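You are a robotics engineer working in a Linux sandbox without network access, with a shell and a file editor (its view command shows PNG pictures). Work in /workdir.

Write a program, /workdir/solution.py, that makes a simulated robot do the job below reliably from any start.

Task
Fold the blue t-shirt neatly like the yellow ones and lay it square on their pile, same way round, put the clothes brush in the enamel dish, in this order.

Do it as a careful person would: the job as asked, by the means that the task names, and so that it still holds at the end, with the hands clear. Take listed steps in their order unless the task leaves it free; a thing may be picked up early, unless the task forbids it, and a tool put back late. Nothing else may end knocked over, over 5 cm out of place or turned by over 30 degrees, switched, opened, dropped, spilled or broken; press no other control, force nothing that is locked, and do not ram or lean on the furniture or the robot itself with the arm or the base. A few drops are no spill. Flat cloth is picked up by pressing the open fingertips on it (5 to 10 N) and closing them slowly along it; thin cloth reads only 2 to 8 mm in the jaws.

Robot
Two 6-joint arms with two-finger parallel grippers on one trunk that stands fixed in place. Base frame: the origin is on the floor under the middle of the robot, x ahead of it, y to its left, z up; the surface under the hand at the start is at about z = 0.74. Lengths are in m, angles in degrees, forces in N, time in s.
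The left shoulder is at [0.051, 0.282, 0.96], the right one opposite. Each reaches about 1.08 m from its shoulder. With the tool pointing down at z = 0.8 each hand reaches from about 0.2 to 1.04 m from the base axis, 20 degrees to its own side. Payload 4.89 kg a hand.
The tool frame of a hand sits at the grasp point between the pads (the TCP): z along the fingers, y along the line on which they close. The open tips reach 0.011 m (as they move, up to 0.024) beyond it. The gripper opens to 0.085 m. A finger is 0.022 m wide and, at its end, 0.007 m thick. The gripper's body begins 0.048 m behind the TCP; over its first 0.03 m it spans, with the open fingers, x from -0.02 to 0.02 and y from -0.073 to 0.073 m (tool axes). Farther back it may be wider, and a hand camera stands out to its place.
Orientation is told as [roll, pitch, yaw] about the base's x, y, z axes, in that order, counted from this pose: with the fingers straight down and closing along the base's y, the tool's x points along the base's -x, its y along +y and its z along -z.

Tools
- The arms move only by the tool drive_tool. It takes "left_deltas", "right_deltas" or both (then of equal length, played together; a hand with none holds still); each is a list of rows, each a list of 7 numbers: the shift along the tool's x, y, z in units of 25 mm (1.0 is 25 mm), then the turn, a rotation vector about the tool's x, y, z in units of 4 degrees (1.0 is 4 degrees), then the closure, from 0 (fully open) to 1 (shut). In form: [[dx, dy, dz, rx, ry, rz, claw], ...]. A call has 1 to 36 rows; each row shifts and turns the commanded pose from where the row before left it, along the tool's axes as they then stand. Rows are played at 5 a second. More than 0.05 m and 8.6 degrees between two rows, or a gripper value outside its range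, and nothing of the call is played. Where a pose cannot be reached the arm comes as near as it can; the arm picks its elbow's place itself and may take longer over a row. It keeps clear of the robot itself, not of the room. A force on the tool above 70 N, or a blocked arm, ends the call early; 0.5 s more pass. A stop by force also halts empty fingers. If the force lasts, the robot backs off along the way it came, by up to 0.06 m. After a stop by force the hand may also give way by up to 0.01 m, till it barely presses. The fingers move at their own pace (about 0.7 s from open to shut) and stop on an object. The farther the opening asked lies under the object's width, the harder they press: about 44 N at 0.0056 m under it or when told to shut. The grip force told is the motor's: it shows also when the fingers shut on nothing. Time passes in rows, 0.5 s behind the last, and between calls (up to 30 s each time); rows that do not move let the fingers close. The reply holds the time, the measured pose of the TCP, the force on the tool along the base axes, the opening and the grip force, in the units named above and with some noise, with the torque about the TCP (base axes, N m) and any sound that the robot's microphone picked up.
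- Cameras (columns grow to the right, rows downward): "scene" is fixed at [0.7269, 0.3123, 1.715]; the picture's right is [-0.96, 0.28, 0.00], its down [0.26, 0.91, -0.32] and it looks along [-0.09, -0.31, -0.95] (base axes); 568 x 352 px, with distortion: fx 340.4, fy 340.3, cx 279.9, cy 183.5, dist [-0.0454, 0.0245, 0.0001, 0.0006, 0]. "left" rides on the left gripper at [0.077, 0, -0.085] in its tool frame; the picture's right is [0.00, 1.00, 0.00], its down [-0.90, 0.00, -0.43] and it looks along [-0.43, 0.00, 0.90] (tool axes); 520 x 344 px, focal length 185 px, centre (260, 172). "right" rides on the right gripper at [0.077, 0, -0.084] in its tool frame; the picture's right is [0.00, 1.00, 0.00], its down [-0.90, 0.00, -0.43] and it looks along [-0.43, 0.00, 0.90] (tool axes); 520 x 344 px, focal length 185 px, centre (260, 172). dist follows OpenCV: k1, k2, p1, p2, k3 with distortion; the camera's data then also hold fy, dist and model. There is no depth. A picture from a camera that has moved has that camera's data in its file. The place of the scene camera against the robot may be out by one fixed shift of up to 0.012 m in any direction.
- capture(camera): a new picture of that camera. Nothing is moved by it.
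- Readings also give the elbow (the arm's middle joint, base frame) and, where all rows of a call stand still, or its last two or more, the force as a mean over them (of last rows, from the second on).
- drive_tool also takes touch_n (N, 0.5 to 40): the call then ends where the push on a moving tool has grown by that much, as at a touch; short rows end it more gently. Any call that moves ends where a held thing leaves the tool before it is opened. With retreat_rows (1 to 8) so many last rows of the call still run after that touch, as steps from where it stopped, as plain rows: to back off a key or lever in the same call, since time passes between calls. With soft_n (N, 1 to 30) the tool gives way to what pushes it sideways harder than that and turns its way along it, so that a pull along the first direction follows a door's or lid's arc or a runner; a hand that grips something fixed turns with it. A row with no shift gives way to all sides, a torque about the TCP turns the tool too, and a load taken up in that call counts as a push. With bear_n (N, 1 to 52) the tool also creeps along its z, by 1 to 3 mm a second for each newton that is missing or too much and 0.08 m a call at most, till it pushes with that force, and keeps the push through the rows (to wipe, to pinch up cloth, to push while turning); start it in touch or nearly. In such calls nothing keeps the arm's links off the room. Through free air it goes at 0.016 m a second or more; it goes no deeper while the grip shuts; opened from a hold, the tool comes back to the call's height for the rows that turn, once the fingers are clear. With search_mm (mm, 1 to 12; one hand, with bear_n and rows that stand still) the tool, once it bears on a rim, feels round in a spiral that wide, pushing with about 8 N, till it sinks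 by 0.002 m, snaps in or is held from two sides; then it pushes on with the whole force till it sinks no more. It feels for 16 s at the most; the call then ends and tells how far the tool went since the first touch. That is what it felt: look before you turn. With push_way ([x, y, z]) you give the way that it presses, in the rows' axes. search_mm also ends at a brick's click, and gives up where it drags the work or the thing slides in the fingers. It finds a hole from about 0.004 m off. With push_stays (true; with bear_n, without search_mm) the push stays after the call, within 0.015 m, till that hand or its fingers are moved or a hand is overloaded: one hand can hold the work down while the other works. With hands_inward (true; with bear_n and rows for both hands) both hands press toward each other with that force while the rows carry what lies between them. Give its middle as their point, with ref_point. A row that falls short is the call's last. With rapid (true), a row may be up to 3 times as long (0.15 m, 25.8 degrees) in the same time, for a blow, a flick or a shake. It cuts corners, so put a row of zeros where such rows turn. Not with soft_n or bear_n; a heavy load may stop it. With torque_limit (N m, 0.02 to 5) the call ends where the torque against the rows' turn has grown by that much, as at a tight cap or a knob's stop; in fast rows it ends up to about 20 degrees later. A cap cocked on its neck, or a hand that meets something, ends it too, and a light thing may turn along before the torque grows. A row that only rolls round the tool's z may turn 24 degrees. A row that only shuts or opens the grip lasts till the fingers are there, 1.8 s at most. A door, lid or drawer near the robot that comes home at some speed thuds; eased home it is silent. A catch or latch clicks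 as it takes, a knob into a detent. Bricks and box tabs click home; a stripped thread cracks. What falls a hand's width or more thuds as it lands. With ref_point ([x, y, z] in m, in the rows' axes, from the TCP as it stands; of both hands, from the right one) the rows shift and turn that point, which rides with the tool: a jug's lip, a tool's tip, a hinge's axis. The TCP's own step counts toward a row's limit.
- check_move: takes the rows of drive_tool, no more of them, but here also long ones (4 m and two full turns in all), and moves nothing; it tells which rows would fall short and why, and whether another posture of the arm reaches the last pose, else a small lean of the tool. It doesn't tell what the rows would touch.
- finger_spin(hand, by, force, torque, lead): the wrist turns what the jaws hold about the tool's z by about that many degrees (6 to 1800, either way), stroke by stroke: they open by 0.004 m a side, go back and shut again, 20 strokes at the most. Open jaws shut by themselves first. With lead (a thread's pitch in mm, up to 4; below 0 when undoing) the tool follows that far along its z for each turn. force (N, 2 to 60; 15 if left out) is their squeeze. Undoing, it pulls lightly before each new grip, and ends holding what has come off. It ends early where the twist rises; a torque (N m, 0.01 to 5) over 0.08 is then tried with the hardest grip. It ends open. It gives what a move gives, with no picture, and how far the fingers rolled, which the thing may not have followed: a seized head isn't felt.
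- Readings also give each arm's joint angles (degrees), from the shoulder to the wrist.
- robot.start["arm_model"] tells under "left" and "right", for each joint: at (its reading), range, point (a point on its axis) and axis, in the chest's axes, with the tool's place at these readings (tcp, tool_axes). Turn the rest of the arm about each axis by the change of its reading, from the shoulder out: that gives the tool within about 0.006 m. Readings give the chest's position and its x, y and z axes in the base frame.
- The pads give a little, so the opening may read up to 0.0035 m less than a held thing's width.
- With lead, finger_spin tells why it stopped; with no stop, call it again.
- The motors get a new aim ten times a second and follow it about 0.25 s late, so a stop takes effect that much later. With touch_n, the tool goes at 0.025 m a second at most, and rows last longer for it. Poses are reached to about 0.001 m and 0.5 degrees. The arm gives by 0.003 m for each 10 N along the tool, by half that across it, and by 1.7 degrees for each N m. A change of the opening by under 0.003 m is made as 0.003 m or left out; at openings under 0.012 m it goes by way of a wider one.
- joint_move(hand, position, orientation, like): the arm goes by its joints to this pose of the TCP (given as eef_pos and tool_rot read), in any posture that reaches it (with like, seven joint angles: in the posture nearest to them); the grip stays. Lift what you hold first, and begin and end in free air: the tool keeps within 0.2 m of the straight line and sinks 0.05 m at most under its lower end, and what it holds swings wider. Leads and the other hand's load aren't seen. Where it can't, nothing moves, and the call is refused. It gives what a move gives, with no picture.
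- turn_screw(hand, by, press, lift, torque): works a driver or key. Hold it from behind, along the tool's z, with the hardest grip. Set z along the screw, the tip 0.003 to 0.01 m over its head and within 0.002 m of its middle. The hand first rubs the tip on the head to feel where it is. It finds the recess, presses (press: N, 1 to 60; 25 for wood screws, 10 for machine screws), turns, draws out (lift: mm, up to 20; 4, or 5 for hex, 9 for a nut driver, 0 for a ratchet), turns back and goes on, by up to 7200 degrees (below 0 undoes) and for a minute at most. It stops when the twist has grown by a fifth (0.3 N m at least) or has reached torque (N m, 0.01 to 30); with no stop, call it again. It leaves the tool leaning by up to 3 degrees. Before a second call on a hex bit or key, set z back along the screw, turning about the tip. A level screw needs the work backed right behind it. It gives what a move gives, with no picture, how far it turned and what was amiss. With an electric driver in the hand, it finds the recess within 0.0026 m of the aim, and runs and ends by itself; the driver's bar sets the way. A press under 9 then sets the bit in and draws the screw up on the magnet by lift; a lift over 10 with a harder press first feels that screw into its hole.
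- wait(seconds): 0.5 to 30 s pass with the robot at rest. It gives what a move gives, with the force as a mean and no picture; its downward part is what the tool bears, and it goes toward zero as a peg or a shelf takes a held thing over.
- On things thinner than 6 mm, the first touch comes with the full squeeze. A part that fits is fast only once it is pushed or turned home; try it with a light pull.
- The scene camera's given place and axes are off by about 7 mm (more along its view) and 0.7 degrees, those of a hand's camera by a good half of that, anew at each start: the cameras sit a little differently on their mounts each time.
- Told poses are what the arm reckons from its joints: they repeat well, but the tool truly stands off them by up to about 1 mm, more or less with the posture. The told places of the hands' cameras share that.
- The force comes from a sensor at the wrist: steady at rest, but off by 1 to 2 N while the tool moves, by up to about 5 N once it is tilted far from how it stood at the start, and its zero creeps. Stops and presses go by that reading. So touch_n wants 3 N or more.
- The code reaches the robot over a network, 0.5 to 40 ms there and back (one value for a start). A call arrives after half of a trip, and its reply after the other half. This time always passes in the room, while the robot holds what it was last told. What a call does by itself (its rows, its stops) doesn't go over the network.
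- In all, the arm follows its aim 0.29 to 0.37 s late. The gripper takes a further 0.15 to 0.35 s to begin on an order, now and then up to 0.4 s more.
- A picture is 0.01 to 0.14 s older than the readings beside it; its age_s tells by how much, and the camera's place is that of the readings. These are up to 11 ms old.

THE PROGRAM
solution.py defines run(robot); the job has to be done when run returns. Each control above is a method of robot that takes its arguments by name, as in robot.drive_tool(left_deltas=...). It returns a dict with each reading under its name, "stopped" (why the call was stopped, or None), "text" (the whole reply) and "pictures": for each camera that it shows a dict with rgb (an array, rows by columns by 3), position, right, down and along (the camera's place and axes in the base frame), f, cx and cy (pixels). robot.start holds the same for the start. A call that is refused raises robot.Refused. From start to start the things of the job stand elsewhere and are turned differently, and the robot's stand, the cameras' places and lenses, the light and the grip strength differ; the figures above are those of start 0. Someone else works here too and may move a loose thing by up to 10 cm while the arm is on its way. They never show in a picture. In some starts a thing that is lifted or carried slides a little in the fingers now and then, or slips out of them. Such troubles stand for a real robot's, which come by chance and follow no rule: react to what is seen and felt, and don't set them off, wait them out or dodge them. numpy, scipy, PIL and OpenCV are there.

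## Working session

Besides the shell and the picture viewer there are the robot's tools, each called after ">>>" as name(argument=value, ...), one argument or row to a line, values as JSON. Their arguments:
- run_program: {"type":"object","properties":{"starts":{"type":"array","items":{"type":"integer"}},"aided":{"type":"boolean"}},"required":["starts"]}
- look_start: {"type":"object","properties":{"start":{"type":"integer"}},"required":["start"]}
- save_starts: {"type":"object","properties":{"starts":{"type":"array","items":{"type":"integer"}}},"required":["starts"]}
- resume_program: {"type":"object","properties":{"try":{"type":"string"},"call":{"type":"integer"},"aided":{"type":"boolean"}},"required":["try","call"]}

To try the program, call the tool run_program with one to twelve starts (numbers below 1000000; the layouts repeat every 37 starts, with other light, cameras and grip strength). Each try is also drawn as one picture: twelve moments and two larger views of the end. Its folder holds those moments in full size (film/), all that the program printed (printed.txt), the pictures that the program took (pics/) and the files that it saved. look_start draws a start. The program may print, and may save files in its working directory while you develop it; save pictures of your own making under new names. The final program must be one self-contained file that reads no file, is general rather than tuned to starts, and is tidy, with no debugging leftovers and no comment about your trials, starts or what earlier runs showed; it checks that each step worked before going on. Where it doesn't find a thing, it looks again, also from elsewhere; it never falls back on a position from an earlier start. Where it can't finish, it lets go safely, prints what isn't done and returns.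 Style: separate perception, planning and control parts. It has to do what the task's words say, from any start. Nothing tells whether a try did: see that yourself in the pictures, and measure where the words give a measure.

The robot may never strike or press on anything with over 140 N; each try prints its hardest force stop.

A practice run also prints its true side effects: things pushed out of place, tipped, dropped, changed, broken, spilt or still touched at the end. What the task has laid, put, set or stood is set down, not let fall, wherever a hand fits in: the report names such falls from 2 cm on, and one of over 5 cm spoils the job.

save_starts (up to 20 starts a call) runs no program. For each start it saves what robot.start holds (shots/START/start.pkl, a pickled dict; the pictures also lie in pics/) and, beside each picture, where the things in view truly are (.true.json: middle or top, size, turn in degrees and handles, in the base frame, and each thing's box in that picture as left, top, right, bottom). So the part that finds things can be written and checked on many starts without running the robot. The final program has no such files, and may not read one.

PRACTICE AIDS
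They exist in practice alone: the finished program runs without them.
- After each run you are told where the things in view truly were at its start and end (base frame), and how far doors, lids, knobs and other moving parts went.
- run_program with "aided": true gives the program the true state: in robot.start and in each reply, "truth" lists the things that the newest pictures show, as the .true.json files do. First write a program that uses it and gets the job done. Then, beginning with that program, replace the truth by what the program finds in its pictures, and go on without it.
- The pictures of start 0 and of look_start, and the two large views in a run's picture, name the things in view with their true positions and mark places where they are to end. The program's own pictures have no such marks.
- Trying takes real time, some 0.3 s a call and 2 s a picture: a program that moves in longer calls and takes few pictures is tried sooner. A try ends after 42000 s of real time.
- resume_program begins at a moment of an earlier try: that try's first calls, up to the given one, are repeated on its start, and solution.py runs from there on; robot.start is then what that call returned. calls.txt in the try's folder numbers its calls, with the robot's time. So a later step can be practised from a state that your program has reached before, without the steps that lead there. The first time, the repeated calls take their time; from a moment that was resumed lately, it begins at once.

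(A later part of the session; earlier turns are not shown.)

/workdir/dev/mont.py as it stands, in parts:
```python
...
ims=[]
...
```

```bash
cd /workdir && cat runs/006_start4/log.txt | cut -c1-330
```

```text
{}
#2 drive_tool n=15 ['l', 'r'] t=3.9 rt=11 l[0.788, 0.1558, 1.1099] F[-0.4, 0.6, -0.9] w0.0853 g0.1 r[0.7398, -0.1778, 1.04] F[-0.4, -0.3, -0.7] w0.0853 g0.0
== look (call 4) G(o=[0.597 0.137] hd=0.0 w=0.3280 l=0.4390 tp=-0.000 L=0.255 R=0.257 whole=False) G(o=[ 0.6    -0.2061] hd=0.5 w=0.1768 l=0.2177 tp=0.066 L=0.091 R=0.091 whole=True)
   truth {'corners': [[0.941, 0.392, 0.743], [0.595, 0.307, 0.742], [0.595, -0.026, 0.742], [0.941, -0.112, 0.743]], 'top_z': 0.748, 'own_corners': [[0.595, 0.307, 0.742], [0.595, -0.026, 0.742], [0.941, -0.112, 0.743], [0.941, 0.392, 0.743]], 'neck': [1.029, 0.14, 0.742]}
#5 drive_tool n=5 ['r'] t=5.8 rt=19 l[0.7882, 0.1565, 1.1096] F[-0.2, -0.1, -0.8] w0.0853 g0.1 r[0.7094, -0.2054, 0.8443] F[0.3, 0.5, 0.4] w0.0204 g0.0
#6 drive_tool n=16 ['r', ('touch_n', 3.0)] t=8.3 rt=27 l[0.7883, 0.1565, 1.1095] F[-0.8, 0.0, -0.1] w0.0853 g0.0 r[0.7094, -0.2053, 0.8052] F[0.4, -0.4, 0.1] w0.0204 g0.1 !! stopped in row 10 (right hand): the force on the tool changed by as much as was asked; the commanded pose now lies on the row's line, as far along as the to
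== pile_z (call 6) 0.7811427333839162
#7 drive_tool n=3 ['r'] t=9.6 rt=31 l[0.7882, 0.1564, 1.1095] F[-0.6, -0.4, -0.3] w0.0853 g0.0 r[0.7085, -0.2054, 0.9055] F[1.0, -0.1, -0.9] w0.0204 g0.1
#8 drive_tool n=8 ['l', 'r'] t=11.8 rt=37 l[0.9794, 0.041, 0.8493] F[-1.3, 0.0, -0.1] w0.0452 g0.0 r[0.6169, 0.0424, 0.8462] F[0.7, 0.3, -0.4] w0.0456 g0.0
== hover (call 10)
   truth {'corners': [[0.941, 0.392, 0.743], [0.595, 0.307, 0.742], [0.595, -0.026, 0.742], [0.941, -0.112, 0.743]], 'top_z': 0.748, 'own_corners': [[0.595, 0.307, 0.742], [0.595, -0.026, 0.742], [0.941, -0.112, 0.743], [0.941, 0.392, 0.743]], 'neck': [1.029, 0.14, 0.742]}
#11 drive_tool n=2 ['l', 'r'] t=13.0 rt=46 l[0.981, 0.0419, 0.7721] F[-1.5, -0.4, 0.0] w0.0452 g0.0 r[0.6177, 0.0415, 0.7696] F[0.4, -0.7, 0.8] w0.0456 g0.1
#12 drive_tool n=11 ['l', 'r', ('bear_n', 9.0)] t=16.5 rt=214 l[0.9856, 0.0649, 0.7686] F[-1.7, -0.2, 8.7] w0.0044 g6.4 r[0.6183, 0.0643, 0.7663] F[0.9, -1.6, 9.1] w0.0064 g3.5
== pinched (call 14)
   truth {'corners': [[0.942, 0.39, 0.742], [0.597, 0.305, 0.742], [0.598, 0.017, 0.742], [0.95, -0.07, 0.742]], 'top_z': 0.766, 'own_corners': [[0.597, 0.305, 0.742], [0.598, 0.017, 0.742], [0.95, -0.07, 0.742], [0.942, 0.39, 0.742]], 'neck': [1.031, 0.141, 0.742]}
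#15 drive_tool n=9 ['l', 'r'] t=19.1 rt=404 l[0.9794, 0.19, 0.9108] F[-1.0, 0.8, -1.1] w0.0044 g6.9 r[0.6164, 0.1887, 0.9109] F[0.1, -0.4, -0.7] w0.0032 g28.7
== lifted (call 18)
   truth {'corners': [[0.932, 0.398, 0.743], [0.597, 0.306, 0.742], [0.595, 0.172, 0.857], [1.046, 0.2, 0.756]], 'top_z': 0.904, 'own_corners': [[0.597, 0.306, 0.742], [0.595, 0.174, 0.845], [0.945, 0.168, 0.75], [0.942, 0.39, 0.742]], 'neck': [1.028, 0.193, 0.808]}
#19 drive_tool n=11 ['l', 'r'] t=22.0 rt=612 l[0.9801, 0.059, 0.7806] F[-1.1, -0.1, 0.3] w0.0044 g7.1 r[0.6168, 0.058, 0.7787] F[0.6, 0.0, 0.8] w0.0032 g28.8
== laid (call 21)
   truth {'corners': [[0.944, 0.388, 0.742], [0.597, 0.306, 0.742], [0.596, 0.053, 0.755], [1.041, 0.08, 0.744]], 'top_z': 0.773, 'own_corners': [[0.597, 0.306, 0.742], [0.599, 0.086, 0.741], [0.93, 0.165, 0.741], [0.944, 0.388, 0.742]], 'neck': [1.026, 0.134, 0.742]}
#22 drive_tool n=2 ['l', 'r'] t=23.6 rt=695 l[0.9803, 0.0585, 0.7805] F[-1.0, -0.4, 0.2] w0.0252 g0.0 r[0.6168, 0.058, 0.7786] F[0.3, 0.1, 0.9] w0.0252 g0.0
#23 drive_tool n=3 ['l', 'r'] t=24.8 rt=736 l[0.9675, 0.0588, 0.8771] F[-1.0, 0.2, -0.7] w0.0252 g0.0 r[0.6166, 0.0581, 0.8781] F[0.5, 0.1, -0.7] w0.0252 g0.1
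#24 drive_tool n=8 ['l', 'r'] t=27.1 rt=745 l[0.7962, 0.1358, 1.1104] F[-0.7, -0.3, 0.0] w0.0853 g0.0 r[0.739, -0.2046, 1.0415] F[0.3, -0.1, -0.1] w0.0853 g0.0
== look (call 26) G(o=[0.597  0.1679] hd=0.9 w=0.2627 l=0.4354 tp=-0.034 L=0.215 R=0.136 whole=True) G(o=[ 0.5999 -0.2054] hd=0.2 w=0.1766 l=0.2183 tp=0.080 L=0.091 R=0.091 whole=True)
   truth {'corners': [[0.944, 0.388, 0.742], [0.597, 0.306, 0.742], [0.596, 0.04, 0.745], [1.011, 0.042, 0.759]], 'top_z': 0.761, 'own_corners': [[0.597, 0.306, 0.742], [0.599, 0.086, 0.741], [0.93, 0.165, 0.741], [0.944, 0.388, 0.742]], 'neck': [1.026, 0.134, 0.742]}
#27 drive_tool n=11 ['l', 'r'] t=30.2 rt=757 l[0.9745, 0.231, 0.8477] F[-1.0, 0.2, -0.8] w0.0452 g0.0 r[0.616, 0.2255, 0.8453] F[0.0, -0.2, -0.5] w0.0452 g0.1
== hover (call 29)
   truth {'corners': [[0.944, 0.388, 0.742], [0.597, 0.306, 0.742], [0.596, 0.04, 0.745], [1.011, 0.042, 0.759]], 'top_z': 0.761, 'own_corners': [[0.597, 0.306, 0.742], [0.599, 0.086, 0.741], [0.93, 0.165, 0.741], [0.944, 0.388, 0.742]], 'neck': [1.026, 0.134, 0.742]}
#30 drive_tool n=2 ['l', 'r'] t=31.3 rt=773 l[0.976, 0.2301, 0.7728] F[-0.9, 0.1, 0.8] w0.0452 g0.1 r[0.6164, 0.2244, 0.7699] F[0.3, 0.6, 0.5] w0.0452 g0.1
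#31 drive_tool n=11 ['l', 'r', ('bear_n', 9.0)] t=34.8 rt=923 l[0.9818, 0.2088, 0.7687] F[-0.8, 2.1, 8.7] w0.004 g28.6 r[0.6178, 0.2017, 0.7664] F[0.2, -0.3, 10.5] w0.0048 g8.2
== pinched (call 33)
   truth {'corners': [[0.952, 0.345, 0.743], [0.6, 0.263, 0.742], [0.599, 0.04, 0.744], [1.013, 0.043, 0.756]], 'top_z': 0.766, 'own_corners': [[0.6, 0.263, 0.742], [0.6, 0.086, 0.741], [0.93, 0.165, 0.744], [0.952, 0.345, 0.743]], 'neck': [1.029, 0.136, 0.742]}
#34 drive_tool n=8 ['l', 'r'] t=37.3 rt=1026 l[0.9767, 0.0853, 0.9086] F[-1.1, 1.0, -0.3] w0.0036 g28.7 r[0.6176, 0.0795, 0.9066] F[0.6, -0.2, -1.1] w0.0048 g7.2
== lifted (call 37)
   truth {'corners': [[1.036, 0.081, 0.762], [0.6, 0.096, 0.743], [0.601, 0.031, 0.749], [1.042, 0.076, 0.756]], 'top_z': 0.901, 'own_corners': [[0.596, 0.091, 0.829], [0.6, 0.085, 0.742], [0.926, 0.165, 0.741], [0.943, 0.137, 0.758]], 'neck': [1.025, 0.081, 0.809]}
#38 drive_tool n=11 ['l', 'r'] t=40.3 rt=1164 l[0.9756, 0.2086, 0.7814] F[-1.5, -0.3, -0.1] w0.0036 g29.2 r[0.6156, 0.2023, 0.7783] F[0.7, -1.1, 0.7] w0.0048 g7.0
== laid (call 40)
   truth {'corners': [[1.04, 0.191, 0.747], [0.597, 0.21, 0.75], [0.599, 0.04, 0.752], [1.011, 0.049, 0.759]], 'top_z': 0.773, 'own_corners': [[0.597, 0.17, 0.742], [0.6, 0.091, 0.741], [0.926, 0.166, 0.744], [0.944, 0.136, 0.751]], 'neck': [1.023, 0.141, 0.745]}
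#41 drive_tool n=2 ['l', 'r'] t=41.8 rt=1232 l[0.9757, 0.2085, 0.7813] F[-1.3, -0.3, 0.1] w0.0248 g0.0 r[0.6155, 0.2022, 0.778] F[0.5, -0.9, 0.9] w0.0248 g0.1
#42 drive_tool n=4 ['l', 'r'] t=43.3 rt=1267 l[0.9632, 0.208, 0.8782] F[0.1, -0.2, -0.2] w0.0248 g0.0 r[0.6158, 0.2026, 0.8779] F[0.3, -0.2, -0.6] w0.0248 g0.1
#43 drive_tool n=11 ['l', 'r'] t=46.2 rt=1277 l[0.7949, 0.1715, 1.1093] F[-0.4, -0.3, -0.9] w0.0853 g0.1 r[0.7404, -0.2053, 1.0408] F[0.0, -0.1, -0.4] w0.0853 g0.0
== look (call 45) G(o=[0.5986 0.133 ] hd=-0.2 w=0.1879 l=0.4316 tp=-0.078 L=0.097 R=0.097 whole=True) G(o=[ 0.5998 -0.2052] hd=0.3 w=0.1765 l=0.2180 tp=0.082 L=0.091 R=0.092 whole=True)
   truth {'corners': [[1.013, 0.226, 0.755], [0.599, 0.226, 0.744], [0.599, 0.04, 0.752], [1.011, 0.049, 0.758]], 'top_z': 0.767, 'own_corners': [[0.598, 0.169, 0.742], [0.6, 0.091, 0.741], [0.926, 0.166, 0.744], [0.944, 0.136, 0.751]], 'neck': [1.023, 0.14, 0.745]}
#46 drive_tool n=12 ['l', 'r'] t=49.5 rt=1289 l[0.8027, 0.2055, 0.847] F[0.2, 0.6, 0.1] w0.0452 g0.1 r[0.806, 0.0587, 0.8463] F[-0.3, -0.5, 0.4] w0.0452 g0.0
== hover (call 48)
   truth {'corners': [[1.013, 0.226, 0.755], [0.599, 0.226, 0.744], [0.599, 0.04, 0.752], [1.011, 0.049, 0.758]], 'top_z': 0.767, 'own_corners': [[0.598, 0.169, 0.742], [0.6, 0.091, 0.741], [0.926, 0.166, 0.744], [0.944, 0.136, 0.751]], 'neck': [1.023, 0.14, 0.745]}
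#49 drive_tool n=2 ['l', 'r'] t=50.6 rt=1309 l[0.8049, 0.2059, 0.7725] F[-0.4, -1.0, 1.0] w0.0452 g0.1 r[0.804, 0.0596, 0.7724] F[-0.9, 0.4, -0.1] w0.0452 g0.1
#50 drive_tool n=11 ['l', 'r', ('bear_n', 9.0)] t=54.5 rt=1521 l[0.8278, 0.2038, 0.7694] F[-3.5, 0.1, 10.6] w0.0064 g18.8 r[0.8273, 0.0606, 0.7689] F[-1.8, 0.4, 9.8] w0.0068 g23.9
== pinched (call 52)
   truth {'corners': [[1.014, 0.226, 0.755], [0.645, 0.233, 0.746], [0.641, 0.042, 0.752], [1.013, 0.047, 0.756]], 'top_z': 0.769, 'own_corners': [[0.641, 0.177, 0.742], [0.641, 0.092, 0.741], [0.927, 0.167, 0.746], [0.945, 0.136, 0.751]], 'neck': [1.024, 0.141, 0.744]}
#53 drive_tool n=26 ['l', 'r'] t=60.5 rt=1790 l[0.8197, -0.1297, 1.0253] F[-1.0, -0.4, -0.8] w0.0052 g29.0 r[0.8194, -0.2776, 1.0246] F[0.7, 0.9, 0.5] w0.0064 g21.8
== lifted (call 56)
   truth {'corners': [[0.891, -0.102, 0.828], [0.796, -0.119, 0.819], [0.813, -0.291, 0.818], [0.885, -0.3, 0.828]], 'top_z': 1.021, 'own_corners': [[0.829, -0.149, 0.807], [0.835, -0.245, 0.816], [0.83, -0.186, 0.866], [0.838, -0.201, 0.839]], 'neck': [0.856, -0.199, 0.806]}
#57 drive_tool n=16 ['l', 'r'] t=64.5 rt=2003 l[0.6003, -0.1332, 0.8218] F[-0.7, -0.3, 0.5] w0.0052 g29.2 r[0.6, -0.2782, 0.8221] F[1.4, 0.4, 1.8] w0.0064 g22.0
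== laid (call 59)
   truth {'corners': [[0.791, -0.085, 0.781], [0.605, -0.115, 0.809], [0.611, -0.293, 0.804], [0.796, -0.307, 0.79]], 'top_z': 0.82, 'own_corners': [[0.787, -0.139, 0.789], [0.782, -0.252, 0.79], [0.741, -0.189, 0.789], [0.773, -0.196, 0.785]], 'neck': [0.812, -0.2, 0.783]}
#60 drive_tool n=2 ['l', 'r'] t=66.2 rt=2077 l[0.6003, -0.1334, 0.8213] F[-1.1, -0.8, -0.2] w0.0252 g0.0 r[0.6003, -0.278, 0.8223] F[1.5, -0.2, 1.2] w0.0252 g0.0
#61 drive_tool n=3 ['l', 'r'] t=67.5 rt=2110 l[0.5849, -0.1284, 0.916] F[-0.8, -0.2, -0.7] w0.0252 g0.1 r[0.5851, -0.2831, 0.9178] F[0.7, -0.6, 0.9] w0.0252 g0.0
#62 drive_tool n=13 ['l', 'r'] t=70.9 rt=2120 l[0.6808, 0.3828, 1.0695] F[-0.5, -0.1, 0.0] w0.0853 g0.2 r[0.7403, -0.2043, 1.0404] F[-0.2, 0.1, -0.5] w0.0853 g0.0
== packet (call 65) G(o=[ 0.5907 -0.2066] hd=2.4 w=0.1921 l=0.2272 tp=0.247 L=0.112 R=0.112 whole=True) T(o=[ 0.947 -0.241] hd=0.0 True)
   truth {'corners': [[0.792, -0.085, 0.779], [0.601, -0.118, 0.796], [0.597, -0.287, 0.799], [0.797, -0.307, 0.789]], 'top_z': 0.82, 'own_corners': [[0.787, -0.14, 0.79], [0.782, -0.251, 0.79], [0.742, -0.189, 0.789], [0.773, -0.196, 0.784]], 'neck': [0.812, -0.199, 0.783]}
== brush (call 66) T(o=[0.7944 0.4437] hd=120.7 0.788165807723999)
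#67 drive_tool n=8 ['l'] t=73.5 rt=2132 l[0.7949, 0.443, 0.8309] F[-0.2, -0.6, -0.7] w0.0853 g0.0 r[0.7401, -0.2048, 1.0405] F[0.5, -0.4, -0.4] w0.0853 g0.1
== overbrush (call 68) T(o=[0.7949 0.4452] hd=118.4 0.6705824732780457)
#69 drive_tool n=2 ['l'] t=74.7 rt=2136 l[0.7942, 0.4435, 0.7758] F[-0.6, 0.0, 0.0] w0.0704 g0.1 r[0.7399, -0.2048, 1.0407] F[0.0, -0.1, -0.7] w0.0853 g0.0
#70 drive_tool n=3 ['l'] t=76.8 rt=2143 l[0.7943, 0.4437, 0.7756] F[-0.1, 0.3, 0.3] w0.034 g29.2 r[0.74, -0.2048, 1.0406] F[0.2, -0.2, -0.7] w0.0853 g0.1
#71 drive_tool n=10 ['l'] t=79.6 rt=2156 l[0.7288, 0.1324, 0.8322] F[-0.1, 0.4, -0.4] w0.034 g28.8 r[0.7399, -0.2051, 1.0407] F[0.4, 0.5, -1.2] w0.0853 g0.0
== overput (call 74)
   truth {'corners': [[0.792, -0.085, 0.779], [0.601, -0.118, 0.796], [0.597, -0.287, 0.799], [0.797, -0.307, 0.789]], 'top_z': 0.82, 'own_corners': [[0.787, -0.14, 0.79], [0.782, -0.251, 0.79], [0.742, -0.189, 0.789], [0.773, -0.196, 0.784]], 'neck': [0.812, -0.199, 0.783]}
#75 drive_tool n=2 ['l'] t=80.8 rt=2163 l[0.7289, 0.1328, 0.7849] F[-0.3, -1.0, 0.4] w0.034 g28.4 r[0.74, -0.2047, 1.0407] F[0.1, 0.2, -0.9] w0.0853 g0.0
#76 drive_tool n=6 ['l', ('touch_n', 4.0)] t=82.2 rt=2168 l[0.7291, 0.1325, 0.7754] F[-1.3, 0.0, 0.8] w0.034 g28.8 r[0.74, -0.2047, 1.0407] F[0.6, 0.0, -0.5] w0.0853 g0.1 !! stopped in row 5 (left hand): the force on the tool changed by as much as was asked; the commanded pose now lies on the row's line, as far along as the tool
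#77 drive_tool n=2 ['l'] t=83.9 rt=2173 l[0.7291, 0.1324, 0.7754] F[-1.4, 0.1, -0.4] w0.0548 g0.0 r[0.74, -0.2047, 1.0407] F[0.5, 0.1, -0.5] w0.0853 g0.1
#78 drive_tool n=4 ['l'] t=85.4 rt=2176 l[0.7287, 0.1324, 0.8757] F[-0.5, -0.9, -0.4] w0.0548 g0.0 r[0.74, -0.2047, 1.0406] F[0.2, 0.1, -0.3] w0.0853 g0.0
#79 drive_tool n=9 ['l', 'r'] t=88.1 rt=2183 l[0.6182, 0.4615, 1.0404] F[-0.8, -0.2, 0.7] w0.0848 g0.0 r[0.728, 0.1324, 0.9399] F[-0.3, -0.2, -0.2] w0.0853 g0.1
== brush (call 80) T(o=[0.726  0.1323] hd=0.0 0.8550195693969727)
#81 drive_tool n=3 ['r'] t=89.5 rt=2188 l[0.6183, 0.4611, 1.0404] F[-0.2, 0.0, 0.2] w0.0848 g0.0 r[0.7268, 0.1325, 0.8314] F[0.5, -0.8, 0.4] w0.0853 g0.1
== overbrush (call 82) T(o=[0.726  0.1331] hd=0.0 0.7382274270057678)
#83 drive_tool n=2 ['r'] t=91.3 rt=2193 l[0.6183, 0.4612, 1.0404] F[-0.3, -0.1, 0.2] w0.0848 g0.0 r[0.7263, 0.1328, 0.775] F[-0.3, 0.2, 0.8] w0.0704 g0.1
#84 drive_tool n=3 ['r'] t=93.4 rt=2199 l[0.6183, 0.4611, 1.0404] F[0.1, -0.5, -0.1] w0.0848 g0.1 r[0.7262, 0.1328, 0.7751] F[0.6, -0.2, 1.0] w0.034 g28.3
#85 drive_tool n=12 ['r'] t=96.5 rt=2210 l[0.6183, 0.4611, 1.0405] F[-0.4, -0.1, 0.0] w0.0848 g0.1 r[0.9481, -0.2408, 0.8296] F[-0.7, -0.2, -0.6] w0.034 g28.5
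== overput (call 88)
   truth {'corners': [[0.792, -0.085, 0.779], [0.601, -0.118, 0.796], [0.597, -0.287, 0.799], [0.797, -0.307, 0.789]], 'top_z': 0.82, 'own_corners': [[0.787, -0.14, 0.79], [0.782, -0.251, 0.79], [0.742, -0.189, 0.789], [0.773, -0.196, 0.784]], 'neck': [0.812, -0.199, 0.783]}
#89 drive_tool n=1 ['r'] t=97.5 rt=2216 l[0.6179, 0.4614, 1.0396] F[-0.1, -1.0, -0.6] w0.0848 g0.1 r[0.9469, -0.2404, 0.7853] F[0.9, 0.0, -0.3] w0.034 g28.7
#90 drive_tool n=6 ['r', ('touch_n', 4.0)] t=98.7 rt=2221 l[0.618, 0.4613, 1.0396] F[0.0, -0.6, -0.4] w0.0848 g0.1 r[0.9468, -0.2408, 0.7793] F[0.7, -0.4, 0.8] w0.034 g29.3 !! stopped in row 3 (right hand): the force on the tool changed by as much as was asked; the commanded pose now lies on the row's line, as far along as the t
#91 drive_tool n=2 ['r'] t=100.4 rt=2225 l[0.618, 0.4613, 1.0396] F[0.0, -0.7, -1.0] w0.0848 g0.0 r[0.9468, -0.2408, 0.7793] F[1.0, -0.2, 0.0] w0.0548 g0.0
#92 drive_tool n=4 ['r'] t=101.8 rt=2229 l[0.6181, 0.4613, 1.0395] F[-0.3, -0.7, -0.5] w0.0848 g0.0 r[0.947, -0.2411, 0.8787] F[-0.4, 0.2, -0.8] w0.0548 g0.1
#93 drive_tool n=6 ['r'] t=103.7 rt=2235 l[0.6181, 0.4613, 1.0395] F[-0.7, -0.4, -0.7] w0.0848 g0.1 r[0.7886, -0.2049, 1.0416] F[0.9, -0.6, -0.6] w0.0848 g0.1
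== end (call 95)
   truth {'corners': [[0.792, -0.085, 0.779], [0.601, -0.118, 0.796], [0.597, -0.287, 0.799], [0.797, -0.307, 0.789]], 'top_z': 0.82, 'own_corners': [[0.787, -0.14, 0.79], [0.782, -0.251, 0.79], [0.742, -0.189, 0.789], [0.773, -0.196, 0.784]], 'neck': [0.812, -0.199, 0.783]}
```

View /workdir/runs/006_start4/film.png

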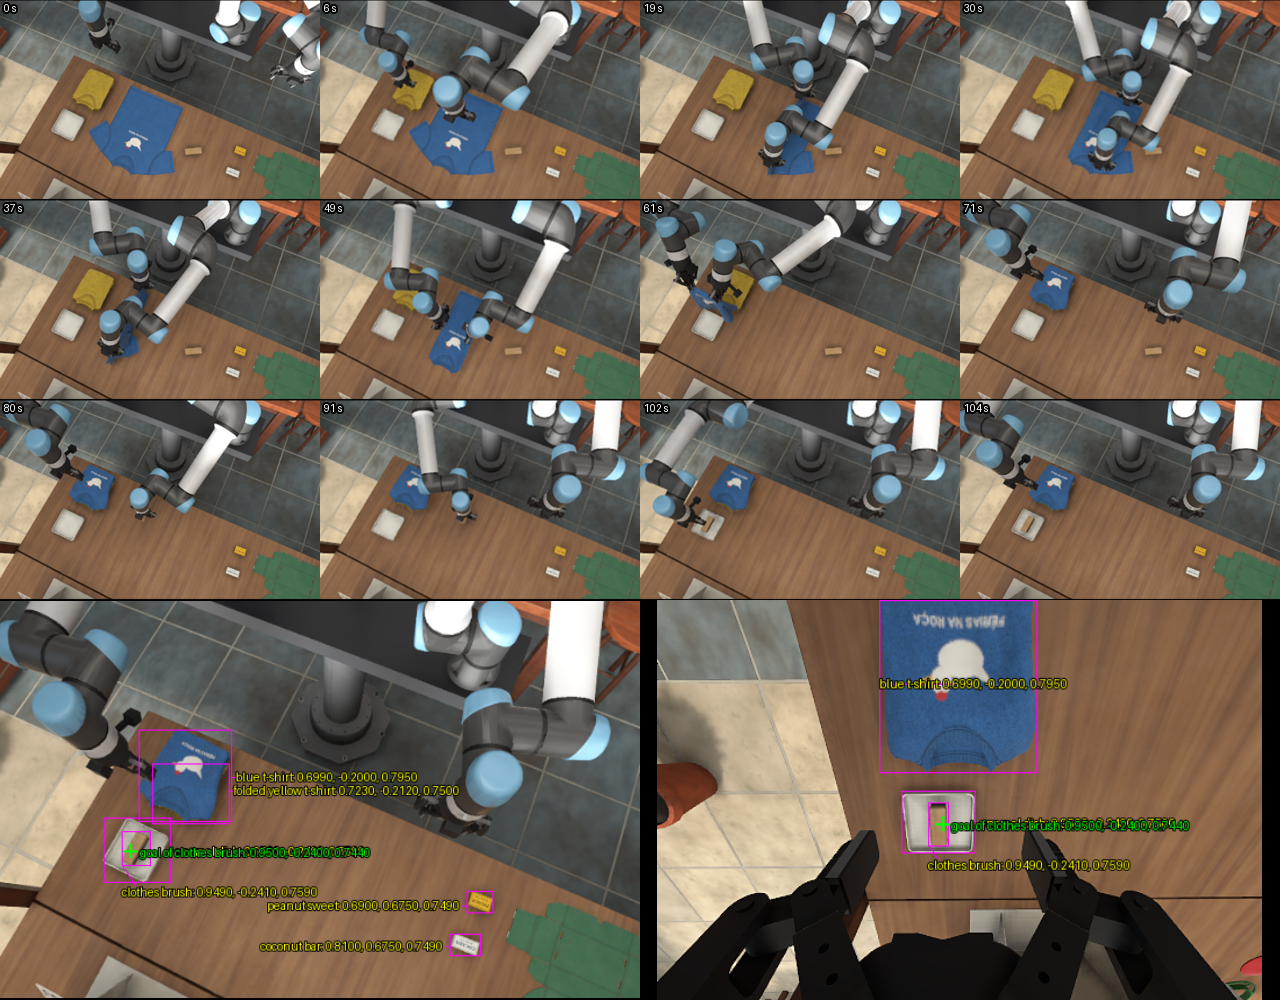

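```bash
cd /workdir
cat dev/mont.py; ls runs/006_start4/pics | head -100 | tr '\n' ' '; for s in 0 2 4 6 11 13 14 31; do echo; echo "--- $s"; grep -A1 -E '^== (look|packet|pile_z)|^\{' runs/006_start$s/log.txt | grep -v '^#' | grep -v '^--' | cut -c1-260; done
```

```text
import sys,cv2,numpy as np,glob
# mont.py run cols scale [flip] names...
run,cols,sc=sys.argv[1],int(sys.argv[2]),float(sys.argv[3])
ims=[]
for n in sys.argv[4:]:
    for f in sorted(glob.glob(f'/workdir/runs/{run}*/pics/{n}*.png')):
        im=cv2.imread(f)
        if 'scene' not in f: im=im[::-1,::-1]
        im=cv2.resize(im,(int(540*sc),int(346*sc)),interpolation=cv2.INTER_CUBIC if sc>1 else cv2.INTER_AREA); cv2.putText(im,f.split('/')[-1][:-4],(4,16),0,0.55,(0,255,255),2); ims.append(im)
while len(ims)%cols: ims.append(np.zeros_like(ims[0]))
cv2.imwrite('/workdir/view/m.png',np.vstack([np.hstack(ims[k:k+cols]) for k in range(0,len(ims),cols)]))
000_left.json 000_left.png 000_right.json 000_right.png 000_scene.json 000_scene.png 001_scene.json 001_scene.png 003_left.json 003_left.png 004_right.json 004_right.png 011_left.json 011_left.png 012_right.json 012_right.png 015_left.json 015_left.png 016_right.json 016_right.png 019_left.json 019_left.png 020_right.json 020_right.png 021_scene.json 021_scene.png 023_left.json 023_left.png 024_right.json 024_right.png 029_left.json 029_left.png 030_right.json 030_right.png 033_left.json 033_left.png 034_right.json 034_right.png 037_left.json 037_left.png 038_right.json 038_right.png 041_left.json 041_left.png 042_right.json 042_right.png 043_scene.json 043_scene.png 045_left.json 045_left.png 046_right.json 046_right.png 051_left.json 051_left.png 052_right.json 052_right.png 055_left.json 055_left.png 056_right.json 056_right.png 060_left.json 060_left.png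 061_right.json 061_right.png 064_left.json 064_left.png 065_right.json 065_right.png 066_scene.json 066_scene.png 068_left.json 068_left.png 069_right.json 069_right.png 074_right.json 074_right.png 075_left.json 075_left.png 076_scene.json 076_scene.png 077_left.json 077_left.png 079_left.json 079_left.png 084_left.json 084_left.png 085_right.json 085_right.png 086_scene.json 086_scene.png 093_right.json 093_right.png 095_right.json 095_right.png 101_left.json 101_left.png 102_right.json 102_right.png 103_scene.json 103_scene.png 
--- 0
{}
== look (call 4) G(o=[0.5455 0.0919] hd=0.1 w=0.3300 l=0.4386 tp=-0.003 L=0.258 R=0.254 whole=False) G(o=[ 0.5444 -0.3058] hd=2.6 w=0.1766 l=0.2197 tp=0.068 L=0.092 R=0.092 whole=True)
   truth {'corners': [[0.891, 0.342, 0.743], [0.545, 0.257, 0.742], [0.545, -0.076, 0.742], [0.891, -0.162, 0.743]], 'top_z': 0.748, 'own_corners': [[0.545, 0.257, 0.742], [0.545, -0.076, 0.742], [0.891, -0.162, 0.743], [0.891, 0.342, 0.743]], 'neck': [0.979, 
== pile_z (call 6) 0.7807617856045039
== look (call 26) G(o=[0.5425 0.121 ] hd=1.2 w=0.2570 l=0.4359 tp=-0.005 L=0.214 R=0.129 whole=True) G(o=[ 0.5451 -0.3064] hd=2.8 w=0.1764 l=0.2188 tp=0.089 L=0.092 R=0.091 whole=True)
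   truth {'corners': [[0.89, 0.337, 0.742], [0.542, 0.251, 0.742], [0.549, -0.008, 0.754], [0.963, 0.0, 0.759]], 'top_z': 0.76, 'own_corners': [[0.542, 0.251, 0.742], [0.548, 0.053, 0.741], [0.882, 0.119, 0.741], [0.89, 0.337, 0.742]], 'neck': [0.972, 0.09, 0.
== look (call 45) G(o=[0.5447 0.083 ] hd=1.6 w=0.1877 l=0.4341 tp=0.011 L=0.096 R=0.098 whole=True) G(o=[ 0.5447 -0.3056] hd=2.5 w=0.1768 l=0.2176 tp=0.080 L=0.091 R=0.091 whole=True)
   truth {'corners': [[0.956, 0.181, 0.757], [0.548, 0.177, 0.754], [0.549, -0.008, 0.751], [0.964, -0.004, 0.753]], 'top_z': 0.769, 'own_corners': [[0.545, 0.126, 0.742], [0.55, 0.055, 0.741], [0.879, 0.12, 0.741], [0.892, 0.088, 0.751]], 'neck': [0.971, 0.09
== packet (call 65) G(o=[ 0.5365 -0.3086] hd=4.2 w=0.1985 l=0.2277 tp=0.136 L=0.111 R=0.112 whole=True) T(o=[ 0.9   -0.289] hd=90.0 True)
   truth {'corners': [[0.731, -0.187, 0.785], [0.537, -0.219, 0.801], [0.549, -0.4, 0.796], [0.748, -0.409, 0.785]], 'top_z': 0.817, 'own_corners': [[0.719, -0.247, 0.79], [0.714, -0.331, 0.793], [0.701, -0.286, 0.791], [0.711, -0.291, 0.792]], 'neck': [0.757,

--- 2
{}
== look (call 4) G(o=[0.5439 0.2405] hd=-0.3 w=0.3299 l=0.4385 tp=-0.011 L=0.255 R=0.255 whole=False) G(o=[ 0.5469 -0.1138] hd=-4.8 w=0.1766 l=0.2192 tp=0.092 L=0.093 R=0.093 whole=True)
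   truth {'corners': [[0.891, 0.492, 0.743], [0.545, 0.407, 0.742], [0.545, 0.074, 0.742], [0.891, -0.012, 0.743]], 'top_z': 0.748, 'own_corners': [[0.545, 0.407, 0.742], [0.545, 0.074, 0.742], [0.891, -0.012, 0.743], [0.891, 0.492, 0.743]], 'neck': [0.979, 0.
== pile_z (call 6) 0.781461785604504
== look (call 26) G(o=[0.5447 0.2975] hd=2.0 w=0.2074 l=0.4354 tp=-0.107 L=0.181 R=0.162 whole=True) G(o=[ 0.5476 -0.114 ] hd=-4.7 w=0.1759 l=0.2174 tp=0.091 L=0.091 R=0.092 whole=True)
   truth {'corners': [[0.883, 0.497, 0.743], [0.545, 0.407, 0.742], [0.552, 0.195, 0.742], [0.976, 0.226, 0.745]], 'top_z': 0.782, 'own_corners': [[0.545, 0.407, 0.742], [0.551, 0.207, 0.742], [0.893, 0.151, 0.741], [0.893, 0.49, 0.742]], 'neck': [0.976, 0.236

--- 4
{}
== look (call 4) G(o=[0.597 0.137] hd=0.0 w=0.3280 l=0.4390 tp=-0.000 L=0.255 R=0.257 whole=False) G(o=[ 0.6    -0.2061] hd=0.5 w=0.1768 l=0.2177 tp=0.066 L=0.091 R=0.091 whole=True)
   truth {'corners': [[0.941, 0.392, 0.743], [0.595, 0.307, 0.742], [0.595, -0.026, 0.742], [0.941, -0.112, 0.743]], 'top_z': 0.748, 'own_corners': [[0.595, 0.307, 0.742], [0.595, -0.026, 0.742], [0.941, -0.112, 0.743], [0.941, 0.392, 0.743]], 'neck': [1.029, 
== pile_z (call 6) 0.7811427333839162
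== look (call 26) G(o=[0.597  0.1679] hd=0.9 w=0.2627 l=0.4354 tp=-0.034 L=0.215 R=0.136 whole=True) G(o=[ 0.5999 -0.2054] hd=0.2 w=0.1766 l=0.2183 tp=0.080 L=0.091 R=0.091 whole=True)
   truth {'corners': [[0.944, 0.388, 0.742], [0.597, 0.306, 0.742], [0.596, 0.04, 0.745], [1.011, 0.042, 0.759]], 'top_z': 0.761, 'own_corners': [[0.597, 0.306, 0.742], [0.599, 0.086, 0.741], [0.93, 0.165, 0.741], [0.944, 0.388, 0.742]], 'neck': [1.026, 0.134,
== look (call 45) G(o=[0.5986 0.133 ] hd=-0.2 w=0.1879 l=0.4316 tp=-0.078 L=0.097 R=0.097 whole=True) G(o=[ 0.5998 -0.2052] hd=0.3 w=0.1765 l=0.2180 tp=0.082 L=0.091 R=0.092 whole=True)
   truth {'corners': [[1.013, 0.226, 0.755], [0.599, 0.226, 0.744], [0.599, 0.04, 0.752], [1.011, 0.049, 0.758]], 'top_z': 0.767, 'own_corners': [[0.598, 0.169, 0.742], [0.6, 0.091, 0.741], [0.926, 0.166, 0.744], [0.944, 0.136, 0.751]], 'neck': [1.023, 0.14, 0
== packet (call 65) G(o=[ 0.5907 -0.2066] hd=2.4 w=0.1921 l=0.2272 tp=0.247 L=0.112 R=0.112 whole=True) T(o=[ 0.947 -0.241] hd=0.0 True)
   truth {'corners': [[0.792, -0.085, 0.779], [0.601, -0.118, 0.796], [0.597, -0.287, 0.799], [0.797, -0.307, 0.789]], 'top_z': 0.82, 'own_corners': [[0.787, -0.14, 0.79], [0.782, -0.251, 0.79], [0.742, -0.189, 0.789], [0.773, -0.196, 0.784]], 'neck': [0.812, 

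--- 6
{'PINCH_OPENING': 0.055}
== look (call 4) G(o=[0.5479 0.0918] hd=-0.7 w=0.3276 l=0.4375 tp=0.009 L=0.255 R=0.253 whole=False) G(o=[ 0.5452 -0.2292] hd=-4.1 w=0.1763 l=0.2179 tp=0.071 L=0.091 R=0.091 whole=True)
   truth {'corners': [[0.891, 0.342, 0.743], [0.545, 0.257, 0.742], [0.545, -0.076, 0.742], [0.891, -0.162, 0.743]], 'top_z': 0.748, 'own_corners': [[0.545, 0.257, 0.742], [0.545, -0.076, 0.742], [0.891, -0.162, 0.743], [0.891, 0.342, 0.743]], 'neck': [0.979, 
== pile_z (call 6) 0.7797808379420561
== look (call 26) G(o=[0.5487 0.1266] hd=-0.4 w=0.2577 l=0.4333 tp=-0.019 L=0.214 R=0.137 whole=True) G(o=[ 0.545  -0.2295] hd=-3.8 w=0.1767 l=0.2182 tp=0.076 L=0.091 R=0.092 whole=True)
   truth {'corners': [[0.894, 0.339, 0.742], [0.546, 0.257, 0.742], [0.552, -0.011, 0.752], [0.956, -0.006, 0.743]], 'top_z': 0.765, 'own_corners': [[0.546, 0.257, 0.742], [0.55, 0.041, 0.742], [0.892, 0.118, 0.741], [0.894, 0.339, 0.742]], 'neck': [0.974, 0.0
== look (call 45) G(o=[0.5488 0.0922] hd=-1.0 w=0.1878 l=0.4320 tp=-0.050 L=0.094 R=0.102 whole=True) G(o=[ 0.5456 -0.2294] hd=-3.9 w=0.1765 l=0.2174 tp=0.073 L=0.091 R=0.092 whole=True)
   truth {'corners': [[0.964, 0.18, 0.758], [0.549, 0.187, 0.744], [0.553, -0.011, 0.748], [0.956, -0.004, 0.744]], 'top_z': 0.768, 'own_corners': [[0.547, 0.13, 0.742], [0.552, 0.044, 0.741], [0.889, 0.121, 0.741], [0.893, 0.086, 0.745]], 'neck': [0.972, 0.09
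== packet (call 65) G(o=[ 0.5305 -0.2275] hd=-3.5 w=0.2002 l=0.2245 tp=0.278 L=0.110 R=0.117 whole=True) T(o=[ 0.896 -0.292] hd=0.0 True)
   truth {'corners': [[0.542, -0.146, 0.807], [0.532, -0.315, 0.804], [0.722, -0.353, 0.786], [0.734, -0.124, 0.775]], 'top_z': 0.817, 'own_corners': [[0.722, -0.195, 0.795], [0.718, -0.304, 0.789], [0.699, -0.234, 0.786], [0.712, -0.219, 0.789]], 'neck': [0.7

--- 11
{'LAY_PITCH': 45}
== look (call 4) G(o=[0.547 0.14 ] hd=-0.3 w=0.3272 l=0.4368 tp=0.010 L=0.254 R=0.252 whole=True) G(o=[ 0.5575 -0.2337] hd=8.3 w=0.1760 l=0.2178 tp=0.071 L=0.092 R=0.090 whole=True)
   truth {'corners': [[0.891, 0.392, 0.743], [0.545, 0.307, 0.742], [0.545, -0.026, 0.742], [0.891, -0.112, 0.743]], 'top_z': 0.748, 'own_corners': [[0.545, 0.307, 0.742], [0.545, -0.026, 0.742], [0.891, -0.112, 0.743], [0.891, 0.392, 0.743]], 'neck': [0.979, 
== pile_z (call 6) 0.7787809841580464
== look (call 26) G(o=[0.5454 0.1669] hd=0.4 w=0.2572 l=0.4340 tp=0.013 L=0.217 R=0.132 whole=True) G(o=[ 0.557  -0.2333] hd=8.0 w=0.1769 l=0.2186 tp=0.077 L=0.091 R=0.091 whole=True)
   truth {'corners': [[0.889, 0.387, 0.743], [0.542, 0.299, 0.742], [0.549, 0.039, 0.747], [0.958, 0.038, 0.746]], 'top_z': 0.759, 'own_corners': [[0.542, 0.299, 0.742], [0.545, 0.095, 0.741], [0.885, 0.167, 0.741], [0.889, 0.387, 0.743]], 'neck': [0.975, 0.13
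== look (call 45) G(o=[0.5471 0.1275] hd=0.7 w=0.1833 l=0.4323 tp=-0.004 L=0.092 R=0.092 whole=True) G(o=[ 0.5563 -0.2331] hd=8.1 w=0.1769 l=0.2191 tp=0.085 L=0.092 R=0.091 whole=True)
   truth {'corners': [[0.959, 0.224, 0.756], [0.547, 0.223, 0.743], [0.552, 0.036, 0.753], [0.96, 0.042, 0.744]], 'top_z': 0.765, 'own_corners': [[0.545, 0.166, 0.742], [0.548, 0.098, 0.741], [0.883, 0.171, 0.741], [0.891, 0.128, 0.748]], 'neck': [0.973, 0.14,
== packet (call 65) G(o=[ 0.5482 -0.2327] hd=9.0 w=0.1935 l=0.2328 tp=0.111 L=0.112 R=0.108 whole=True) T(o=[ 0.9   -0.239] hd=0.0 True)
   truth {'corners': [[0.726, -0.089, 0.782], [0.544, -0.143, 0.801], [0.569, -0.321, 0.797], [0.771, -0.305, 0.794]], 'top_z': 0.817, 'own_corners': [[0.738, -0.157, 0.789], [0.747, -0.25, 0.796], [0.702, -0.201, 0.787], [0.72, -0.221, 0.791]], 'neck': [0.769

--- 13
{}
== look (call 4) G(o=[0.547  0.1935] hd=-0.3 w=0.3281 l=0.4392 tp=0.009 L=0.256 R=0.254 whole=False) G(o=[ 0.5498 -0.1769] hd=-4.0 w=0.1756 l=0.2179 tp=0.085 L=0.092 R=0.091 whole=True)
   truth {'corners': [[0.891, 0.442, 0.743], [0.545, 0.357, 0.742], [0.545, 0.024, 0.742], [0.891, -0.062, 0.743]], 'top_z': 0.748, 'own_corners': [[0.545, 0.357, 0.742], [0.545, 0.024, 0.742], [0.891, -0.062, 0.743], [0.891, 0.442, 0.743]], 'neck': [0.979, 0.
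== pile_z (call 6) 0.7807808744960816
== look (call 26) G(o=[0.5467 0.1888] hd=0.1 w=0.2560 l=0.4373 tp=0.003 L=0.221 R=0.134 whole=True) G(o=[ 0.5499 -0.1766] hd=-4.1 w=0.1760 l=0.2174 tp=0.099 L=0.091 R=0.091 whole=True)
   truth {'corners': [[0.888, 0.405, 0.742], [0.542, 0.316, 0.742], [0.549, 0.058, 0.752], [0.963, 0.058, 0.758]], 'top_z': 0.759, 'own_corners': [[0.542, 0.316, 0.742], [0.547, 0.12, 0.741], [0.89, 0.191, 0.741], [0.888, 0.405, 0.742]], 'neck': [0.976, 0.153,
== look (call 45) G(o=[0.5497 0.1539] hd=-0.5 w=0.1854 l=0.4358 tp=-0.002 L=0.094 R=0.096 whole=True) G(o=[ 0.5499 -0.1775] hd=-3.7 w=0.1755 l=0.2177 tp=0.079 L=0.091 R=0.091 whole=True)
   truth {'corners': [[0.963, 0.238, 0.757], [0.547, 0.242, 0.753], [0.551, 0.056, 0.75], [0.967, 0.057, 0.748]], 'top_z': 0.762, 'own_corners': [[0.542, 0.192, 0.742], [0.549, 0.121, 0.742], [0.888, 0.192, 0.741], [0.885, 0.123, 0.745]], 'neck': [0.976, 0.156
== packet (call 65) G(o=[ 0.5448 -0.178 ] hd=-1.4 w=0.1903 l=0.2205 tp=0.166 L=0.107 R=0.108 whole=True) T(o=[ 0.902 -0.191] hd=0.0 True)
   truth {'corners': [[0.743, -0.077, 0.795], [0.551, -0.09, 0.809], [0.549, -0.269, 0.806], [0.747, -0.281, 0.802]], 'top_z': 0.816, 'own_corners': [[0.747, -0.142, 0.789], [0.725, -0.242, 0.798], [0.704, -0.198, 0.787], [0.697, -0.2, 0.8]], 'neck': [0.755, -

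--- 14
{'LAY_PITCH': 15}
== look (call 4) G(o=[0.5461 0.0867] hd=0.8 w=0.3297 l=0.4412 tp=-0.004 L=0.254 R=0.258 whole=False) G(o=[ 0.5457 -0.319 ] hd=5.0 w=0.1775 l=0.2186 tp=0.072 L=0.091 R=0.092 whole=True)
   truth {'corners': [[0.891, 0.342, 0.743], [0.545, 0.257, 0.742], [0.545, -0.076, 0.742], [0.891, -0.162, 0.743]], 'top_z': 0.748, 'own_corners': [[0.545, 0.257, 0.742], [0.545, -0.076, 0.742], [0.891, -0.162, 0.743], [0.891, 0.342, 0.743]], 'neck': [0.979, 
== pile_z (call 6) 0.780961785604504
== look (call 26) G(o=[0.5485 0.1186] hd=0.5 w=0.2621 l=0.4376 tp=-0.051 L=0.216 R=0.135 whole=True) G(o=[ 0.546  -0.3194] hd=5.1 w=0.1774 l=0.2185 tp=0.071 L=0.091 R=0.091 whole=True)
   truth {'corners': [[0.897, 0.334, 0.742], [0.548, 0.254, 0.742], [0.547, -0.012, 0.762], [0.96, -0.011, 0.756]], 'top_z': 0.762, 'own_corners': [[0.548, 0.254, 0.742], [0.546, 0.032, 0.742], [0.882, 0.121, 0.741], [0.897, 0.334, 0.742]], 'neck': [0.977, 0.0
== look (call 45) G(o=[0.5496 0.0815] hd=-0.0 w=0.1902 l=0.4364 tp=-0.069 L=0.096 R=0.102 whole=True) G(o=[ 0.5457 -0.3195] hd=5.2 w=0.1770 l=0.2185 tp=0.073 L=0.091 R=0.091 whole=True)
   truth {'corners': [[0.961, 0.174, 0.741], [0.551, 0.181, 0.748], [0.551, -0.017, 0.757], [0.96, -0.013, 0.751]], 'top_z': 0.764, 'own_corners': [[0.55, 0.126, 0.742], [0.548, 0.033, 0.742], [0.878, 0.125, 0.741], [0.893, 0.076, 0.745]], 'neck': [0.976, 0.08
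== packet (call 65) G(o=[ 0.5374 -0.3191] hd=4.0 w=0.1989 l=0.2247 tp=0.189 L=0.112 R=0.116 whole=True) T(o=[ 0.9  -0.29] hd=90.0 True)
   truth {'corners': [[0.736, -0.199, 0.795], [0.535, -0.229, 0.791], [0.549, -0.408, 0.797], [0.735, -0.421, 0.795]], 'top_z': 0.819, 'own_corners': [[0.726, -0.23, 0.786], [0.73, -0.393, 0.801], [0.694, -0.305, 0.786], [0.703, -0.317, 0.791]], 'neck': [0.753

--- 31
{'PINCH_OPENING': 0.035}
== look (call 4) G(o=[0.5474 0.1362] hd=1.0 w=0.3282 l=0.4396 tp=0.003 L=0.254 R=0.256 whole=False) G(o=[ 0.5529 -0.2451] hd=-6.5 w=0.1779 l=0.2195 tp=0.087 L=0.092 R=0.092 whole=True)
   truth {'corners': [[0.891, 0.392, 0.743], [0.545, 0.307, 0.742], [0.545, -0.026, 0.742], [0.891, -0.112, 0.743]], 'top_z': 0.748, 'own_corners': [[0.545, 0.307, 0.742], [0.545, -0.026, 0.742], [0.891, -0.112, 0.743], [0.891, 0.392, 0.743]], 'neck': [0.979, 
== pile_z (call 6) 0.7813618952659679
== look (call 26) G(o=[0.548  0.1659] hd=0.9 w=0.2593 l=0.4349 tp=-0.001 L=0.217 R=0.130 whole=True) G(o=[ 0.5534 -0.2454] hd=-6.4 w=0.1775 l=0.2186 tp=0.089 L=0.092 R=0.092 whole=True)
   truth {'corners': [[0.893, 0.385, 0.742], [0.545, 0.303, 0.743], [0.551, 0.038, 0.745], [0.965, 0.044, 0.753]], 'top_z': 0.76, 'own_corners': [[0.545, 0.303, 0.743], [0.553, 0.084, 0.742], [0.881, 0.16, 0.741], [0.893, 0.385, 0.742]], 'neck': [0.972, 0.139,
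== look (call 45) G(o=[0.5481 0.1269] hd=0.9 w=0.1832 l=0.4332 tp=0.025 L=0.097 R=0.092 whole=True) G(o=[ 0.5543 -0.245 ] hd=-6.5 w=0.1780 l=0.2179 tp=0.091 L=0.092 R=0.092 whole=True)
   truth {'corners': [[0.958, 0.229, 0.741], [0.547, 0.219, 0.752], [0.547, 0.04, 0.752], [0.964, 0.045, 0.752]], 'top_z': 0.772, 'own_corners': [[0.55, 0.156, 0.741], [0.551, 0.088, 0.742], [0.88, 0.161, 0.741], [0.899, 0.12, 0.745]], 'neck': [0.972, 0.133, 0
== packet (call 65) G(o=[ 0.5495 -0.2444] hd=-4.8 w=0.1960 l=0.2240 tp=0.251 L=0.117 R=0.112 whole=True) T(o=[ 0.895 -0.239] hd=0.0 True)
   truth {'corners': [[0.567, -0.153, 0.801], [0.548, -0.33, 0.8], [0.741, -0.372, 0.805], [0.759, -0.144, 0.784]], 'top_z': 0.818, 'own_corners': [[0.757, -0.207, 0.786], [0.732, -0.335, 0.789], [0.709, -0.253, 0.787], [0.729, -0.257, 0.79]], 'neck': [0.766, 
```

```bash
cd /workdir && cat dev/geo.py; cat > dev/last.py <<'E'
import sys,cv2,numpy as np,glob,re
# last.py RUN  which(cam:index, index into that camera's list) ... -> one tile per start
run=sys.argv[1]; cols=int(sys.argv[2]); sc=float(sys.argv[3]); ims=[]
for d in sorted(glob.glob(f'/workdir/runs/{run}_*'),key=lambda d:int(re.findall(r'\d+',d)[-1])):
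    for w in sys.argv[4:]:
        cam,i=w.split(':'); fs=sorted(glob.glob(f'{d}/pics/*_{cam}.png'))
        try: f=fs[int(i)]
        except IndexError: continue
        im=cv2.imread(f)
        if cam!='scene': im=im[::-1,::-1]
        im=cv2.resize(im,(int(520*sc),int(344*sc)),interpolation=cv2.INTER_CUBIC if sc>1 else cv2.INTER_AREA); cv2.putText(im,d.split('start')[-1]+' '+f.split('/')[-1][:-4],(4,16),0,0.55,(0,255,255),2); ims.append(im)
while len(ims)%cols: ims.append(np.zeros_like(ims[0]))
cv2.imwrite('/workdir/view/m.png',np.vstack([np.hstack(ims[k:k+cols]) for k in range(0,len(ims),cols)]))
E
python3 dev/mont.py 006_start4 3 0.95 029 033 037 041 042 045 051 055 056 060 061 064 065 068 069
```

```text
import numpy as np, cv2, pickle, json
def project(p, P):
    P=np.asarray(P,float); d=P-np.asarray(p['position'])
    z=d@np.asarray(p['along']); x=d@np.asarray(p['right'])/z; y=d@np.asarray(p['down'])/z
    if 'dist' in p and p['dist'] is not None:
        k1,k2,p1,p2,k3=p['dist']; r2=x*x+y*y; rad=1+k1*r2+k2*r2**2+k3*r2**3
        x,y=x*rad+2*p1*x*y+p2*(r2+2*x*x), y*rad+p1*(r2+2*y*y)+2*p2*x*y
    return np.stack([p['cx']+p['f']*x, p['cy']+p.get('fy',p['f'])*y],-1)
def ortho(p,z,x0,x1,y0,y1,res=0.001):
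    xs=np.arange(x1,x0,-res); ys=np.arange(y1,y0,-res)
    X,Y=np.meshgrid(xs,ys,indexing='ij')
    uv=project(p,np.stack([X,Y,np.full_like(X,z)],-1)).astype(np.float32)
    return cv2.remap(p['rgb'],uv[...,0]-0.5,uv[...,1]-0.5,cv2.INTER_CUBIC)
def load(s): return pickle.load(open(f'/workdir/shots/{s}/start.pkl','rb'))
```

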